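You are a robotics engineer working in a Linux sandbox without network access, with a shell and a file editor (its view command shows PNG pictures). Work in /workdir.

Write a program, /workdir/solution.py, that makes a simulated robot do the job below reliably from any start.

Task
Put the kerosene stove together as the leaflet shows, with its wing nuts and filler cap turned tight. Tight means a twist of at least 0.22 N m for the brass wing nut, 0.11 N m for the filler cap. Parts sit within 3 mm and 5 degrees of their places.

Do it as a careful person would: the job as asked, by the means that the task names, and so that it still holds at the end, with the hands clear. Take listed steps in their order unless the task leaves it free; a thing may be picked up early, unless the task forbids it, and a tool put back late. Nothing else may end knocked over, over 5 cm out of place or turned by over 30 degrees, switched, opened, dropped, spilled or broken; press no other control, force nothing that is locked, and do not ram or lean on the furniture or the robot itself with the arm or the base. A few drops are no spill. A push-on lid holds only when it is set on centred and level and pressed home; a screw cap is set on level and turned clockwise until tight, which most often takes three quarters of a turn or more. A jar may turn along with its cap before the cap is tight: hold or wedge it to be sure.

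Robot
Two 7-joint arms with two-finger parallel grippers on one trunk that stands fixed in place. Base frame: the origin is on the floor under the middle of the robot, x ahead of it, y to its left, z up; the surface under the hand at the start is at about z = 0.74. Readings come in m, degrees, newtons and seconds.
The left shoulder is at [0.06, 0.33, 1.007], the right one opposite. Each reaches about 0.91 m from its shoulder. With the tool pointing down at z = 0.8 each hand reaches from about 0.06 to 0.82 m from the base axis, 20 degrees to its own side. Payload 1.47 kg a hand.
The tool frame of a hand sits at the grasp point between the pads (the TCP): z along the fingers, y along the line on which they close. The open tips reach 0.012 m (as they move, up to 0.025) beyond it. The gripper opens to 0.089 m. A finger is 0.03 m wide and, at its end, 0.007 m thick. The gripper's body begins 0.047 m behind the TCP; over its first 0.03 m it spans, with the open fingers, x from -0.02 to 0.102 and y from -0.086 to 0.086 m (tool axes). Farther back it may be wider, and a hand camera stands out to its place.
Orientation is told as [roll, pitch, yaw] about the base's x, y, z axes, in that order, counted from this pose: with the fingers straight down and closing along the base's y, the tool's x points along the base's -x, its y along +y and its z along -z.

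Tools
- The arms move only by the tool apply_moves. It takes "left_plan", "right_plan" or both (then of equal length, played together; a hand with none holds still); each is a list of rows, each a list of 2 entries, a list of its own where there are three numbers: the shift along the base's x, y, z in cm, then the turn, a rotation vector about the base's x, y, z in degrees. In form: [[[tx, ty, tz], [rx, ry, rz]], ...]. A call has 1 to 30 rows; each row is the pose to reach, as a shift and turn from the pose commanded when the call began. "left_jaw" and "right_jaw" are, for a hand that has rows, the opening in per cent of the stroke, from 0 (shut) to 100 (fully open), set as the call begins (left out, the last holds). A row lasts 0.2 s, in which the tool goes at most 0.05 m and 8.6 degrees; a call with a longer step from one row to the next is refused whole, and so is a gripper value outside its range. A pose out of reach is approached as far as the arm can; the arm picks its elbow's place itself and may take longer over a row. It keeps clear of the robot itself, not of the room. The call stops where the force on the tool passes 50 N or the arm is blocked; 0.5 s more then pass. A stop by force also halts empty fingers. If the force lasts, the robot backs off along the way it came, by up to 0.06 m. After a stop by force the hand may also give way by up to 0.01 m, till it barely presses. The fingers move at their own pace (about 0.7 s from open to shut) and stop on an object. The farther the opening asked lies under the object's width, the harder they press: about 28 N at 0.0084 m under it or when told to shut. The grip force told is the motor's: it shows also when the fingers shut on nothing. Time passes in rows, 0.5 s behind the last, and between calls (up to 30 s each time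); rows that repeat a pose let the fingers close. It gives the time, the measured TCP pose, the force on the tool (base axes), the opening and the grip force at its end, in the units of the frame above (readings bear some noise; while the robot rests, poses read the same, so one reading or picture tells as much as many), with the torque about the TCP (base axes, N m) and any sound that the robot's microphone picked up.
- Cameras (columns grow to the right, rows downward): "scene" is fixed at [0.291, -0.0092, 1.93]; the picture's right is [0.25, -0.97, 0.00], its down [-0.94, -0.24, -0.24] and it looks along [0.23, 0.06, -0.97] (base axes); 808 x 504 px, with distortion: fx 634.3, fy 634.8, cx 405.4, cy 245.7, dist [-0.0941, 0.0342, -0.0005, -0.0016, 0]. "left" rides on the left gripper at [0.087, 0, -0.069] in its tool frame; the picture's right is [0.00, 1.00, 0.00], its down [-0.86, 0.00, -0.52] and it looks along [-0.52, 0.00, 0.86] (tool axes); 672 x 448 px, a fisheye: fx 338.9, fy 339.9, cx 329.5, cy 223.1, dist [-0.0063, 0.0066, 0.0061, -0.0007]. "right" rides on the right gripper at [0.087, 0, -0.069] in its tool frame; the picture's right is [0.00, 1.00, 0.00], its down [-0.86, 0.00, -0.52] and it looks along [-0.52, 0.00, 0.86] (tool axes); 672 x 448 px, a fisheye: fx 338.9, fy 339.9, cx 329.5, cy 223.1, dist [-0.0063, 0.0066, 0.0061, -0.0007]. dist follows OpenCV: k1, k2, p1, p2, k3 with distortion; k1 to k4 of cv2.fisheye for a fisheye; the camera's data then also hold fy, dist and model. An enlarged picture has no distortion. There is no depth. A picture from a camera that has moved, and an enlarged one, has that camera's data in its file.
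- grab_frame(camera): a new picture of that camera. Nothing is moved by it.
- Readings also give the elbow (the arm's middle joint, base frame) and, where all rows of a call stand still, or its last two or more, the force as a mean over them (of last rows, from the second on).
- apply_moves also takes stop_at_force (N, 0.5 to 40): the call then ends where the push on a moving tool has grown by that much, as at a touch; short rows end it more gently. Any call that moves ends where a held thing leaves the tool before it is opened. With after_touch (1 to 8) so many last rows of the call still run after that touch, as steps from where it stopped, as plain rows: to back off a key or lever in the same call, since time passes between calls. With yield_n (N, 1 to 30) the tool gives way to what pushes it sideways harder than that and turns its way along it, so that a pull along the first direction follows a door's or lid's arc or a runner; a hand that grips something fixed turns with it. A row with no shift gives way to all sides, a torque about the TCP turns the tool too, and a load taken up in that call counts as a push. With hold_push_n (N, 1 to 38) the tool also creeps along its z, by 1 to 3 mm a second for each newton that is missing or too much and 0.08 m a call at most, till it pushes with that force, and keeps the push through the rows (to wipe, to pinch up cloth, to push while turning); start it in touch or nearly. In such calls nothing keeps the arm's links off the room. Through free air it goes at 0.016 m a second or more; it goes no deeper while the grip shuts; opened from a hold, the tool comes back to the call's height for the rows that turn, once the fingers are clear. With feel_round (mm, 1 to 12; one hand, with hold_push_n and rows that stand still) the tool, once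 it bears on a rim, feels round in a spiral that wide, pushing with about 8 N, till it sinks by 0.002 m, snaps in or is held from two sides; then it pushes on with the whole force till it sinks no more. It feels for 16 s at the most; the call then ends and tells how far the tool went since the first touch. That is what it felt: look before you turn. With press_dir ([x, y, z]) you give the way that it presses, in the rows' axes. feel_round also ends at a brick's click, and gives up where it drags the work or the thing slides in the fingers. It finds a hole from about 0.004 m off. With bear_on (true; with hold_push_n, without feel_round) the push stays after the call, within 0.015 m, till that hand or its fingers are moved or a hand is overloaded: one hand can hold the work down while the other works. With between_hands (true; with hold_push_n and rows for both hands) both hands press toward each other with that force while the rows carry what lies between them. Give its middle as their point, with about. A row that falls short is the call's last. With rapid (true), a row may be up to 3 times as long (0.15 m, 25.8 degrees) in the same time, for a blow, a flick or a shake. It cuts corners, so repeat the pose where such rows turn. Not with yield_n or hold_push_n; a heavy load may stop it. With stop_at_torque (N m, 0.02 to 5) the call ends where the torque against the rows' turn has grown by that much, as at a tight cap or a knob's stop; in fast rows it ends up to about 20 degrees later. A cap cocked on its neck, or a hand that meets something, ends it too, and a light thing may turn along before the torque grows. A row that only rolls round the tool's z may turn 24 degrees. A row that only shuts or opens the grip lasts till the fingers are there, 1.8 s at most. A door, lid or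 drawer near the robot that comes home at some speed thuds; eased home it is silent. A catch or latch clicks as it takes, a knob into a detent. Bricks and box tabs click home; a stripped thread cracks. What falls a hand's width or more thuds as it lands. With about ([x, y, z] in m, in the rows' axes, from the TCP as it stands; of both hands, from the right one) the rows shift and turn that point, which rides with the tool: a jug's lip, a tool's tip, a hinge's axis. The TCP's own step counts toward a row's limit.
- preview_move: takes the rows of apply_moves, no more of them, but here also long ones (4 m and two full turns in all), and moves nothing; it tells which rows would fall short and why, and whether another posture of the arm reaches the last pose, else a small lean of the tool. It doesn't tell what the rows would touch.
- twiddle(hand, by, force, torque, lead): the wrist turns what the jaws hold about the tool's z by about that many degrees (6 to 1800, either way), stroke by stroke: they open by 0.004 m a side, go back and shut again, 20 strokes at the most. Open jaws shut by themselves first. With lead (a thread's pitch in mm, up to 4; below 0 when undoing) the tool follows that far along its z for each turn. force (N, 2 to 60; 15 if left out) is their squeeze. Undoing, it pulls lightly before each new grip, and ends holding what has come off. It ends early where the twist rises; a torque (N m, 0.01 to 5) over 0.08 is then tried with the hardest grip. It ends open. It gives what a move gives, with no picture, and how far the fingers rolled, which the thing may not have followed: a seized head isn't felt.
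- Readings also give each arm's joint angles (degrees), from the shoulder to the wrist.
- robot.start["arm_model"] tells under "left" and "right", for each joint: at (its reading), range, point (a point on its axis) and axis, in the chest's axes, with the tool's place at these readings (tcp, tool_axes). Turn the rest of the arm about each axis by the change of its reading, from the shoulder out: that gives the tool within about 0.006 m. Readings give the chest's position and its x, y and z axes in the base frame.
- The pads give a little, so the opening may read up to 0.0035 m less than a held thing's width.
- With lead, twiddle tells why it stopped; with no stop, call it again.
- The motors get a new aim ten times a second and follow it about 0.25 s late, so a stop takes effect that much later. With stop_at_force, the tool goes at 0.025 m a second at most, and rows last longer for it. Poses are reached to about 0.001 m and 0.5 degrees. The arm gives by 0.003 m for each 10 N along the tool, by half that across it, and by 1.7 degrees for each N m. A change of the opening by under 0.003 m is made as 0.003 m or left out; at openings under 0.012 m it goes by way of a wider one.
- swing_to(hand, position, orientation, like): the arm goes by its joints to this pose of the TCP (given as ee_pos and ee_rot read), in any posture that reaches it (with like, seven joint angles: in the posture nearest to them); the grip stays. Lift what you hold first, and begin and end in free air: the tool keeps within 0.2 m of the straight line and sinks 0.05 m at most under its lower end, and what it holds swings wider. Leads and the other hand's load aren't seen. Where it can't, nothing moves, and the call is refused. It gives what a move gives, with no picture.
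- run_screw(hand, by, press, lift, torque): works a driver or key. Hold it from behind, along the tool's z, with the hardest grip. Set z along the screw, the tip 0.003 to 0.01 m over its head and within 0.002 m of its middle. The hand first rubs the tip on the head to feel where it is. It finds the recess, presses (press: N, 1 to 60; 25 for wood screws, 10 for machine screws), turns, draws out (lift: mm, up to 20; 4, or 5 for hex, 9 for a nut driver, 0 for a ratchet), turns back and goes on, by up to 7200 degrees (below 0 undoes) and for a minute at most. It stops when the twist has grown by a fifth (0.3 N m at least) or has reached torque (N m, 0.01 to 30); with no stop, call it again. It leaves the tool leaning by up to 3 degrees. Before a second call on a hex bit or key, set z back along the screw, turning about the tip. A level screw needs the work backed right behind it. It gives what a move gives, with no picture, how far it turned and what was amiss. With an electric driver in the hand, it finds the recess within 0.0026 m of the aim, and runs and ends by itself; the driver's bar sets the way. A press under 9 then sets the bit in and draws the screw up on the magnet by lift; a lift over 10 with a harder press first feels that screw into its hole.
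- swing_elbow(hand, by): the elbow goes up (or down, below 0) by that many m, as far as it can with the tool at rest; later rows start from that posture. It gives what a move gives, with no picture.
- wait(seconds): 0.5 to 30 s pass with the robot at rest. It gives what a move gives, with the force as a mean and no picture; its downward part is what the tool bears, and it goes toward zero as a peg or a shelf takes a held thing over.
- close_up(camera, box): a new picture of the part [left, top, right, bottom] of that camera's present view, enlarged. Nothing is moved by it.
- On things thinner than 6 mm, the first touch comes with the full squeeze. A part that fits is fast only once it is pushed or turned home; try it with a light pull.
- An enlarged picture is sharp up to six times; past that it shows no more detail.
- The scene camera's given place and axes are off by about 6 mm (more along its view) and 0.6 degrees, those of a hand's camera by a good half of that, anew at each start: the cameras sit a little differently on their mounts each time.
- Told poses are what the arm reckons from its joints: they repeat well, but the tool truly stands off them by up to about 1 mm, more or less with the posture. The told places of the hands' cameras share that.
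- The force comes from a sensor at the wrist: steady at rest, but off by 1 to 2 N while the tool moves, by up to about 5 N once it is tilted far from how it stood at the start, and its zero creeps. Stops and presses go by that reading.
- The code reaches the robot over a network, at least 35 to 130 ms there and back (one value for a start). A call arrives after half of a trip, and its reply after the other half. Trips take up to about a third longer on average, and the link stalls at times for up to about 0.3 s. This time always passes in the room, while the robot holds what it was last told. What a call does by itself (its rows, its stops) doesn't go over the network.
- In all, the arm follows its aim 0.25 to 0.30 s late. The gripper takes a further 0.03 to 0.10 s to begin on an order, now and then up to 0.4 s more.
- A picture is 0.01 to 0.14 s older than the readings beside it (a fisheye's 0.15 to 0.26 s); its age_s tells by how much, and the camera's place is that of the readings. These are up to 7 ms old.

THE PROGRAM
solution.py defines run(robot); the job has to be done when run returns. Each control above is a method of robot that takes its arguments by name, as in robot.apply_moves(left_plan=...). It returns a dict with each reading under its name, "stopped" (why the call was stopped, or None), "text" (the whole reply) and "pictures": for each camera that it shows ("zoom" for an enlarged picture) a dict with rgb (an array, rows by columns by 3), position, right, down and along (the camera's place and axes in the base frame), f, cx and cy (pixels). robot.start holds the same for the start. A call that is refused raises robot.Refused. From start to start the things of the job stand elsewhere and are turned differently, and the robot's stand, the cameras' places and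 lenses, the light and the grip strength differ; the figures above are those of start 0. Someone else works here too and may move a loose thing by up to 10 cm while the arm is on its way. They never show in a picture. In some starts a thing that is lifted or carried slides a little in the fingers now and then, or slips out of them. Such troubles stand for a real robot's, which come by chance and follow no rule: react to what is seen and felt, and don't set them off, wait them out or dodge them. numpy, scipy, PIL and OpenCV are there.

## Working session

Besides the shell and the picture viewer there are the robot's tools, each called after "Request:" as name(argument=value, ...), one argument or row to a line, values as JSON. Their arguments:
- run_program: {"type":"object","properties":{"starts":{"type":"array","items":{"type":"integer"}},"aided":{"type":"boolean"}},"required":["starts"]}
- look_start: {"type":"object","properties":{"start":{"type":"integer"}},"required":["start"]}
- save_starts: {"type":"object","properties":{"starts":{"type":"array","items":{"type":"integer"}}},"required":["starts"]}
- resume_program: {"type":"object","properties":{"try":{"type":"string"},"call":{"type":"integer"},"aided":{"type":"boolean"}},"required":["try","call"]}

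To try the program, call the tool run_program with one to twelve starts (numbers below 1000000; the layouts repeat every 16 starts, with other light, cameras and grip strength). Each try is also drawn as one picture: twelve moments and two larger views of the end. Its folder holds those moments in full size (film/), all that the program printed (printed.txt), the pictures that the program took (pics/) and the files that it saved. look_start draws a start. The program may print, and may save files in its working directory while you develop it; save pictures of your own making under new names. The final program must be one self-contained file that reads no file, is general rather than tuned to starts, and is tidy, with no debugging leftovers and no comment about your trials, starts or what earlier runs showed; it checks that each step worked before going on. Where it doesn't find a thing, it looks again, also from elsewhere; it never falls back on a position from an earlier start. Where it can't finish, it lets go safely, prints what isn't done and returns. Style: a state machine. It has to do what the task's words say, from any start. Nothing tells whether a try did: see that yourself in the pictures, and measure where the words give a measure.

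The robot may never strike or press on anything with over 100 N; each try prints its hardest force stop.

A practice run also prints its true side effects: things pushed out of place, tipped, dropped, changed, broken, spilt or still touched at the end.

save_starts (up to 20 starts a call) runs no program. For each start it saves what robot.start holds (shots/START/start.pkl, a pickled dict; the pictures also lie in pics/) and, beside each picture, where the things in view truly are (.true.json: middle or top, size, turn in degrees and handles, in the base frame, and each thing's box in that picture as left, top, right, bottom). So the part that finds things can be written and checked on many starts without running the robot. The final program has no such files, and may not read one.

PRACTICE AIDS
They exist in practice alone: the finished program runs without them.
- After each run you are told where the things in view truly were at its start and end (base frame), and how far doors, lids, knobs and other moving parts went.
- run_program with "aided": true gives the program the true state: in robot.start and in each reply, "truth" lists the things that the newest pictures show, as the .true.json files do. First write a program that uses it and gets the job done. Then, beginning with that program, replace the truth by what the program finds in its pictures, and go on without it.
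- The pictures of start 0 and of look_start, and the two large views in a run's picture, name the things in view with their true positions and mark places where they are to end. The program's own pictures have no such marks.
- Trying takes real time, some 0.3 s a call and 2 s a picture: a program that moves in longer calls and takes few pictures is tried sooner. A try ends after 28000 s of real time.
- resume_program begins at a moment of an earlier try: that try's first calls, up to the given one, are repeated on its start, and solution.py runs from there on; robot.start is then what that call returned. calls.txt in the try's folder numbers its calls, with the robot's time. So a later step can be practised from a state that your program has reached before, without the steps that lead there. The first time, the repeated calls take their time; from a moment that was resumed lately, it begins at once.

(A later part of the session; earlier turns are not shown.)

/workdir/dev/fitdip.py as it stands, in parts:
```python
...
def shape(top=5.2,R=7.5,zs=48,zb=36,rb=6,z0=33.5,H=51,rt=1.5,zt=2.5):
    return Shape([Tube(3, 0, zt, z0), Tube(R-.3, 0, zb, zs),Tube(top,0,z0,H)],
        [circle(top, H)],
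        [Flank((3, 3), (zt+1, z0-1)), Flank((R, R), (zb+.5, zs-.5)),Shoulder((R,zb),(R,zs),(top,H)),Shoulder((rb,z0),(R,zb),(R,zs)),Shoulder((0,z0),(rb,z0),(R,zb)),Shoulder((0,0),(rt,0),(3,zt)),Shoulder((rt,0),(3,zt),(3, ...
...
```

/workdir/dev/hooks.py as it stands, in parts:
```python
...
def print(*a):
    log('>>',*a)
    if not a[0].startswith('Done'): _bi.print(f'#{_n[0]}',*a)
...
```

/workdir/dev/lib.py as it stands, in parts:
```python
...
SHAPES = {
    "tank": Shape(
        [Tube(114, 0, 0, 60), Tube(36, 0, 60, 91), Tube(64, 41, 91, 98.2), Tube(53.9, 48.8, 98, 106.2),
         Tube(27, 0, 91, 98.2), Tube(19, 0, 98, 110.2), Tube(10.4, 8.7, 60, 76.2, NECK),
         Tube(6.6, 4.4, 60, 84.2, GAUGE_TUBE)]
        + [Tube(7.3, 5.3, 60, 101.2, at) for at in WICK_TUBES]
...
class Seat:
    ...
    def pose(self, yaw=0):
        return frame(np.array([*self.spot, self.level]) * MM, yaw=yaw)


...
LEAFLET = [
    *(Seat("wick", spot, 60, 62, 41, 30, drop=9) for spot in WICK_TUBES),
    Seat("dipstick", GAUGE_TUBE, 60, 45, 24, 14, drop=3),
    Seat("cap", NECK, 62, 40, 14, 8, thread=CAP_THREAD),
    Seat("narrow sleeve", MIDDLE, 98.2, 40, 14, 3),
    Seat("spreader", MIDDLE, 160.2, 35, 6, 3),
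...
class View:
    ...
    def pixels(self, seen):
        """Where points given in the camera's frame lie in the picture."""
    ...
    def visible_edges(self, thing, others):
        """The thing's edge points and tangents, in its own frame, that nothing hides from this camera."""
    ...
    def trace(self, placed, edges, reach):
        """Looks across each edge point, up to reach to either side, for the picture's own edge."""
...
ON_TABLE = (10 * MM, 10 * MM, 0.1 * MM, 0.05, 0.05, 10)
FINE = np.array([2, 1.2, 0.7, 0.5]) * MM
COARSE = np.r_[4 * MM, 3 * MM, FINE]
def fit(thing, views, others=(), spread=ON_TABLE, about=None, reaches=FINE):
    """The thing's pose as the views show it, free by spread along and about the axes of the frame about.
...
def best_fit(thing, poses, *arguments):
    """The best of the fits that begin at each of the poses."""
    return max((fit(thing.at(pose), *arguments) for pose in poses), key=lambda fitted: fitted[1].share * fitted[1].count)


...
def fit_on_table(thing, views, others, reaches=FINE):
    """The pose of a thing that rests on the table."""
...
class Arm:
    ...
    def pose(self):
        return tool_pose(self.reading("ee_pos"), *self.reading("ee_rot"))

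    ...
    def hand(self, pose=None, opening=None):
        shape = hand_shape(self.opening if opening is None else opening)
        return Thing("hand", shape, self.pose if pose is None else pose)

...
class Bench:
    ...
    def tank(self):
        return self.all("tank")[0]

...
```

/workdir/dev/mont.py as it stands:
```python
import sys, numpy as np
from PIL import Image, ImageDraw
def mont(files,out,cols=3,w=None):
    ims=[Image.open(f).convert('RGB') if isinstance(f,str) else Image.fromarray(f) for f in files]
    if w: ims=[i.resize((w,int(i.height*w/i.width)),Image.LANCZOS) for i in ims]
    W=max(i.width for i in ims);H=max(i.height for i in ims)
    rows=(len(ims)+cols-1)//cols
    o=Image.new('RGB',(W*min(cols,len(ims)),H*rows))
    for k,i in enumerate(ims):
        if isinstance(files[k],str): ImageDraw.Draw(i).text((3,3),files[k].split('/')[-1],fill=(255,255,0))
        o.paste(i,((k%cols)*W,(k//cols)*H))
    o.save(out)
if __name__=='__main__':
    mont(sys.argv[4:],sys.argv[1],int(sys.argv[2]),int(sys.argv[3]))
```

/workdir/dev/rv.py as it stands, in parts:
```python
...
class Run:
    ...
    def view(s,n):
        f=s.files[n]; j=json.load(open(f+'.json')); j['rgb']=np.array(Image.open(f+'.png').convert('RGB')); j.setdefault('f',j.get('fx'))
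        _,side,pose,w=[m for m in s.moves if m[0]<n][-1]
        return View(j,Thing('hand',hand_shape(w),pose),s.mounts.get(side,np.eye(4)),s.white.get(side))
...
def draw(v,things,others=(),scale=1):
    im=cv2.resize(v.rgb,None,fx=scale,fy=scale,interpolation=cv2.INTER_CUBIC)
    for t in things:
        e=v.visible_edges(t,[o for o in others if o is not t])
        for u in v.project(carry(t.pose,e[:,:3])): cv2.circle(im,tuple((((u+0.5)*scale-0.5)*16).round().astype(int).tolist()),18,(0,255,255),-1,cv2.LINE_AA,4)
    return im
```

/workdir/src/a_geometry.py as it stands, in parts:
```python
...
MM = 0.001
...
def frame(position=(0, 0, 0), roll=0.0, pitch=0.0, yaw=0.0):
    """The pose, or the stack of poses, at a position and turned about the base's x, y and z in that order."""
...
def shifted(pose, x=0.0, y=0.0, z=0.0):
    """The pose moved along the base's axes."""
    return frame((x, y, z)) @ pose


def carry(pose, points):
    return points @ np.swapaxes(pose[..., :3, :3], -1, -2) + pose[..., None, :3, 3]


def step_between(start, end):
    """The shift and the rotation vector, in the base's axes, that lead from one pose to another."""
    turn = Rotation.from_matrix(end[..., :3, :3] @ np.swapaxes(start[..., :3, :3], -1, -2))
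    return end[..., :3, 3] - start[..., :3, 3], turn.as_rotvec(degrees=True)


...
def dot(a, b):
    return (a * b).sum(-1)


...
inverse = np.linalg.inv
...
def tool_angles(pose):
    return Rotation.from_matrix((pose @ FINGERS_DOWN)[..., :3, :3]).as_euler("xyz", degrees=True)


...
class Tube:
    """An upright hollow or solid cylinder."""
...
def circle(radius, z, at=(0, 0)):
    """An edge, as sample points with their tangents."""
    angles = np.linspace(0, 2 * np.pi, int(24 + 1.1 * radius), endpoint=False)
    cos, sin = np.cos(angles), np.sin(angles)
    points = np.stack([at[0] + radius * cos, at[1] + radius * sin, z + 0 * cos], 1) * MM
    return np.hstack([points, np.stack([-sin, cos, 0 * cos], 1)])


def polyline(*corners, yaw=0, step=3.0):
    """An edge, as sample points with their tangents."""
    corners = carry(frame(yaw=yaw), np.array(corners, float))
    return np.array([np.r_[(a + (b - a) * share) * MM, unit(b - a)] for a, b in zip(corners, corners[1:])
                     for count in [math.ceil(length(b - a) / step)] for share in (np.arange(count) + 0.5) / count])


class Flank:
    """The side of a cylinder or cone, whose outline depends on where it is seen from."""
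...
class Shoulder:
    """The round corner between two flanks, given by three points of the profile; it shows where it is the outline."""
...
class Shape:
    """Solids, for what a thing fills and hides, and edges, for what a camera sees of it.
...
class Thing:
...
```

View /workdir/v/a.png

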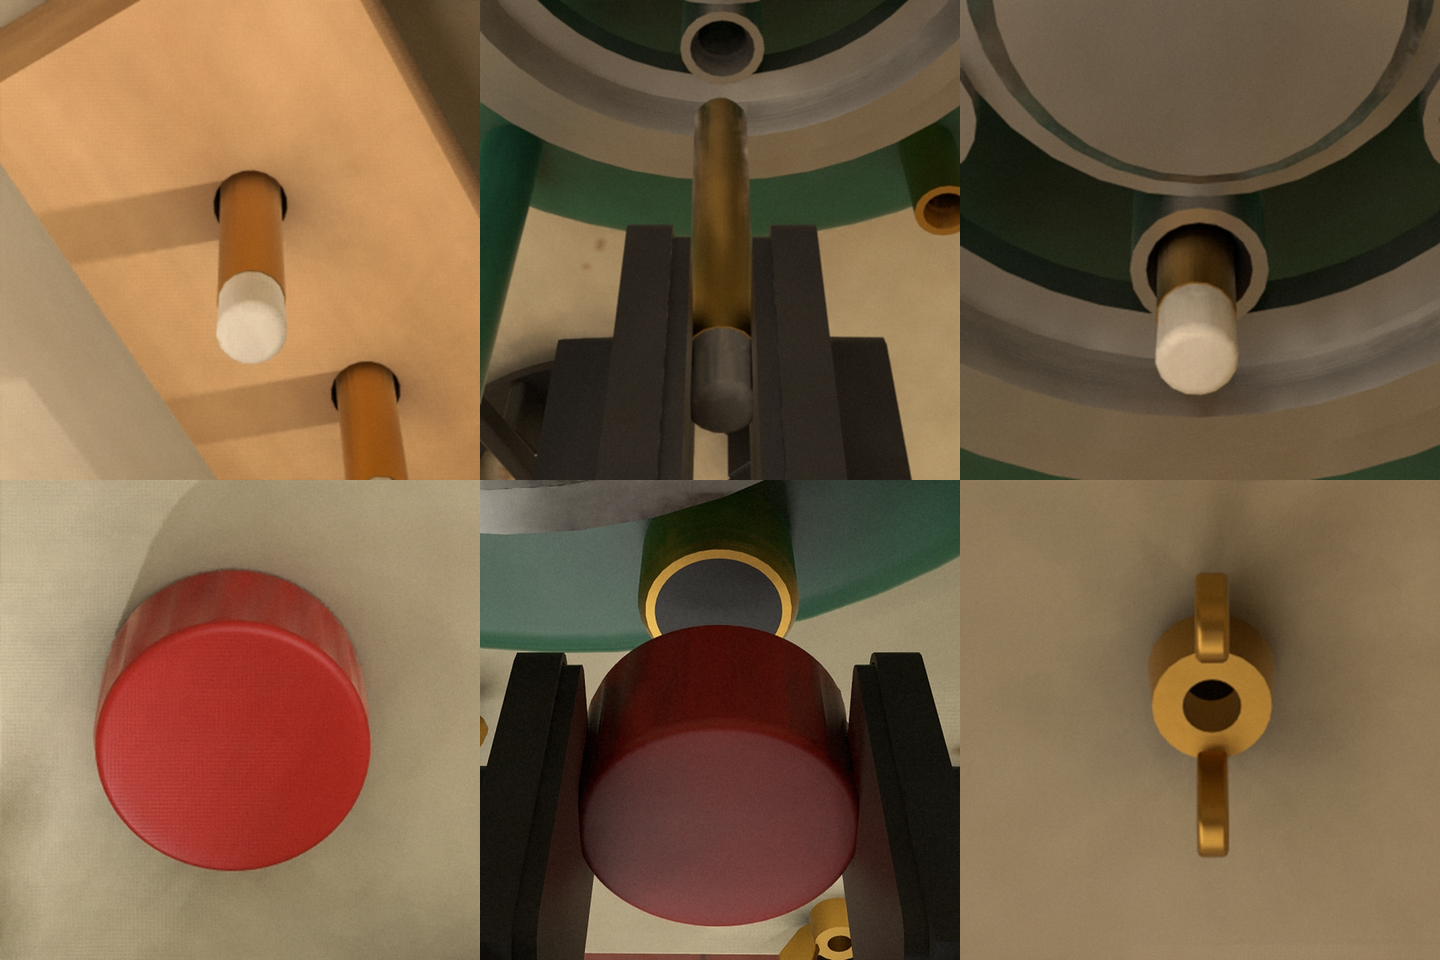

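```bash
cd /workdir/dev && cat > fitprof.py <<'E'
from rv import *
R=Run('028_start0')
def hand_at(n): return [m for m in R.moves if m[0]<=n][-1][2]
def closing(after): return next(int(l.split()[0][1:]) for l in R.log if l.startswith('#') and ' jaw=0 ' in l and int(l.split()[0][1:])>after)
def optimise(kind,shape,base,cases,steps=(-1,1,-.4,.4,-.15,.15)):
    def run(k):
        out=[];ps=[];S=shape(**k)
        for v,p,sp in cases:
            t=Thing(kind,S,p); S.reach=1e3
            q,m=fit(t,[v],[],sp,frame(t.middle),FINE)
            t.pose=q; e=v.visible_edges(t,[]); placed=inverse(v.pose)@q
            px,n,f,sc=v.trace(placed,e,0.5*MM); err=dot(px-v.pixels(carry(placed,e[:,:3])),n)/sc*1000
            out.append(np.minimum(np.abs(np.where(f,err,1)),0.35).mean()); ps.append(t)
        return np.array(out),ps
    best=run(base)[0].mean(); print('before',run(base)[0])
    for it in range(2):
        for k in base:
            for d in steps:
                t={**base,k:round(base[k]+d,2)}; e=run(t)[0].mean()
                if e<best-0.001: best,base=e,t
    o,ps=run(base); print(base,o)
    for t,(v,p,_) in zip(ps,cases): d=step_between(p,t.pose); print((d[0]*1000).round(1),d[1].round(1),end=' ; ')
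    print(); return [draw(v,[t]) for (v,_,_),t in zip(cases,ps)]
T=(2*MM,2*MM,0.2*MM,1.5,1.5,.1); H=(1*MM,1*MM,.5*MM,2,2,2)
def wick(r=4,rt=3.9,zt=59,band=51,rf=3.2,zf=1.5):
    return Shape([Tube(4,0,2,58.5),Tube(3,0,0,60)],[circle(r,band)],[Flank((r,r),(3,band-1)),Flank((rt,rt),(band+1,zt-1)),Shoulder((rt,50),(rt,zt),(0,zt+1)),Shoulder((0,0),(rf,0),(r,zf)),Shoulder((rf,0),(r,zf),(r,50))])
cases=[]
for f,h,xy in zip((54,73,95,133),(62,84,106,144),((374,499.5),(372.6,467.8),(370.6,436.3),(367.7,372.4))):
    t=Thing('wick',SHAPES['wick'],frame(np.r_[xy,748]*MM)); p=fit_on_table(t,[R.view(f)],[],COARSE)[0]
    cases+=[(R.view(f),p,T),(R.view(h),R.view(h).hand.pose@inverse(hand_at(closing(f)))@p,H)]
for c,i in((70,0),(92,1)): cases.append((R.view(c),R.tank@LEAFLET[i].pose(),T))
ims=optimise('wick',wick,dict(r=4,rt=3.9,zt=59,band=51,rf=3.2,zf=1.5),cases)[:2]
def cap(r=15.2,zt=16,rt=14.3,H=17):
    return Shape([Tube(15,0,0,H-1)],[circle(r,0),circle(rt,H)],[Flank((r,r),(2,14)),Shoulder((r,0),(r,zt),(rt,H))])
t=Thing('cap',SHAPES['cap'],frame((.3455,.1911,.74))); p=fit_on_table(t,[R.view(204)],[],COARSE)[0]
cases=[(R.view(204),p,(2*MM,2*MM,.1*MM,.01,.01,.1)),(R.view(215),R.view(215).hand.pose@inverse(hand_at(210))@p,(MM,MM,.3*MM,.5,.5,.5)),(R.view(220),shifted(R.tank@LEAFLET[7].pose(),z=.0045),(MM,MM,MM,.5,.5,.1))]
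ims+=optimise('cap',cap,dict(r=15.2,zt=16,rt=14.3,H=17),cases)[:2]
def nut(rb=7.5,rt=6.5,h=9,ri=3.15,w=1.7,X=17,Z=18,x0=5.5,zl=8.5):
    prof=[(x0,h),(7.5,15),(10,Z-.5),(13,Z),(X-1,Z-1.5),(X,13),(15,zl),(7.5,3)]
    wing=lambda yaw:[polyline(*[(x, y, z) for x, z in prof], yaw=yaw, step=1.5) for y in (-w, w)]
    return Shape(SHAPES['nut'].solids,[circle(rb,0),circle(rt,h),circle(ri,h),*wing(0),*wing(180)],[Flank((rb-.1,rt+.1),(1,8))],period=180,step=4*MM)
cases=[]
for f,h in((384,394),(434,442),(531,542),(616,624)):
    g=hand_at(closing(f)); 
    t=Thing('nut',SHAPES['nut'],frame(carry(g,np.array([[0,0,.021]]))[0]*(1,1,0)+(0,0,.74),yaw=tool_angles(g)[2])); p,m=best_fit(t,[t.pose@frame((x*MM,0,0)) for x in(0,-3,3)],[R.view(f)],[],ON_TABLE,None,COARSE)
    cases+=[(R.view(f),p,(2*MM,2*MM,.1*MM,.01,.01,3)),(R.view(h),R.view(h).hand.pose@inverse(g)@p,(MM,MM,.3*MM,1,1,1))]
ims+=optimise('nut',nut,dict(rb=7.5,rt=6.5,h=9,ri=3.15,w=1.7,X=17,Z=18,x0=5.5,zl=8.5),cases,(-.5,.5,-.2,.2))[:2]
mont(ims,'/workdir/v/a.png',3,480)
E
time python fitprof.py
```

```text
before [0.14 0.14 0.13 0.11 0.15 0.17 0.14 0.12 0.15 0.17]
{'r': 2.6, 'rt': 3.9, 'zt': 58.85, 'band': 52, 'rf': 1.8, 'zf': 1.5} [0.04 0.12 0.02 0.11 0.06 0.12 0.05 0.11 0.03 0.03]
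[-0.  -0.4  0. ] [-0.  -0.2 -0. ] ; [ 0.1 -0.   0.1] [ 0.6  1.2 -0. ] ; [ 0.1 -0.3  0. ] [ 0.1 -0.1  0. ] ; [-0.   0.   0.1] [-0.7 -0.8  0. ] ; [-0.1 -0.5  0. ] [-0.  -0.2 -0. ] ; [-0.  0.  0.] [ 0.  -0.5  0. ] ; [-0.2 -0.3  0. ] [ 0.1 -0.1  0. ] ; [-0.   0.   0.1] [-0.5 -1.   0. ] ; [-0.3 -0.2  0. ] [ 0.1 -0.2 -0. ] ; [-0.7  0.2  0. ] [-0.  -0.2  0. ] ; 
before [0.21 0.18 0.16]
{'r': 15.45, 'zt': 16.3, 'rt': 14.75, 'H': 17} [0.11 0.08 0.13]
[ 0.1  0.  -0. ] [-0.  0. -0.] ; [0.3 0.4 0.1] [ 0.   0.1 -0. ] ; [ 0.8 -0.2  0.7] [-0.3 -0.2  0. ] ; 
before [0.15 0.17 0.14 0.13 0.16 0.14 0.14 0.12]
{'rb': 7.5, 'rt': 6.8, 'h': 9.3, 'ri': 3.35, 'w': 1.7, 'X': 17, 'Z': 18, 'x0': 6.5, 'zl': 8.5} [0.09 0.12 0.08 0.11 0.1  0.1  0.08 0.1 ]
[0.2 0.2 0. ] [ 0. -0. -0.] ; [-0.2  0.3  0.2] [-0.3  0.1  0.2] ; [ 0.2  0.  -0. ] [0. 0. 0.] ; [ 0.8  0.1 -0.2] [ 0.1  0.2 -0.1] ; [-0.2 -0.2 -0. ] [-0. -0.  0.] ; [ 0.2 -0.4 -0.1] [ 0.2 -0.3  0.1] ; [ 0.1 -0.3 -0. ] [ 0. -0. -0.] ; [-0.4 -0.5 -0.1] [-0.1 -0.3 -0.2] ; 
real	0m15.884s
user	0m15.950s
sys	0m0.124s
```

View /workdir/v/a.png

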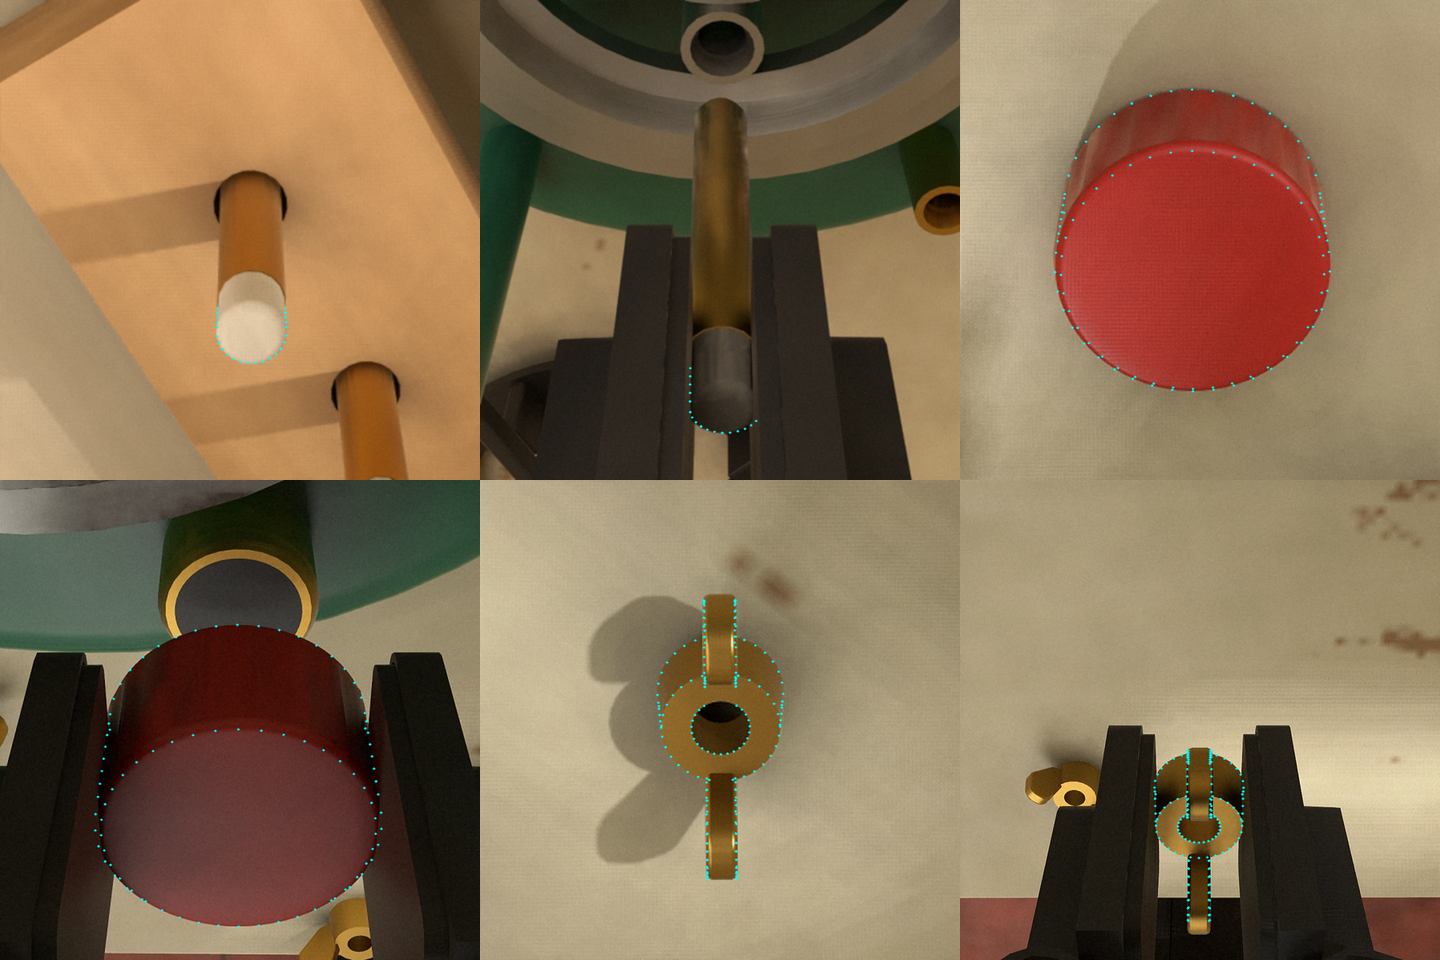

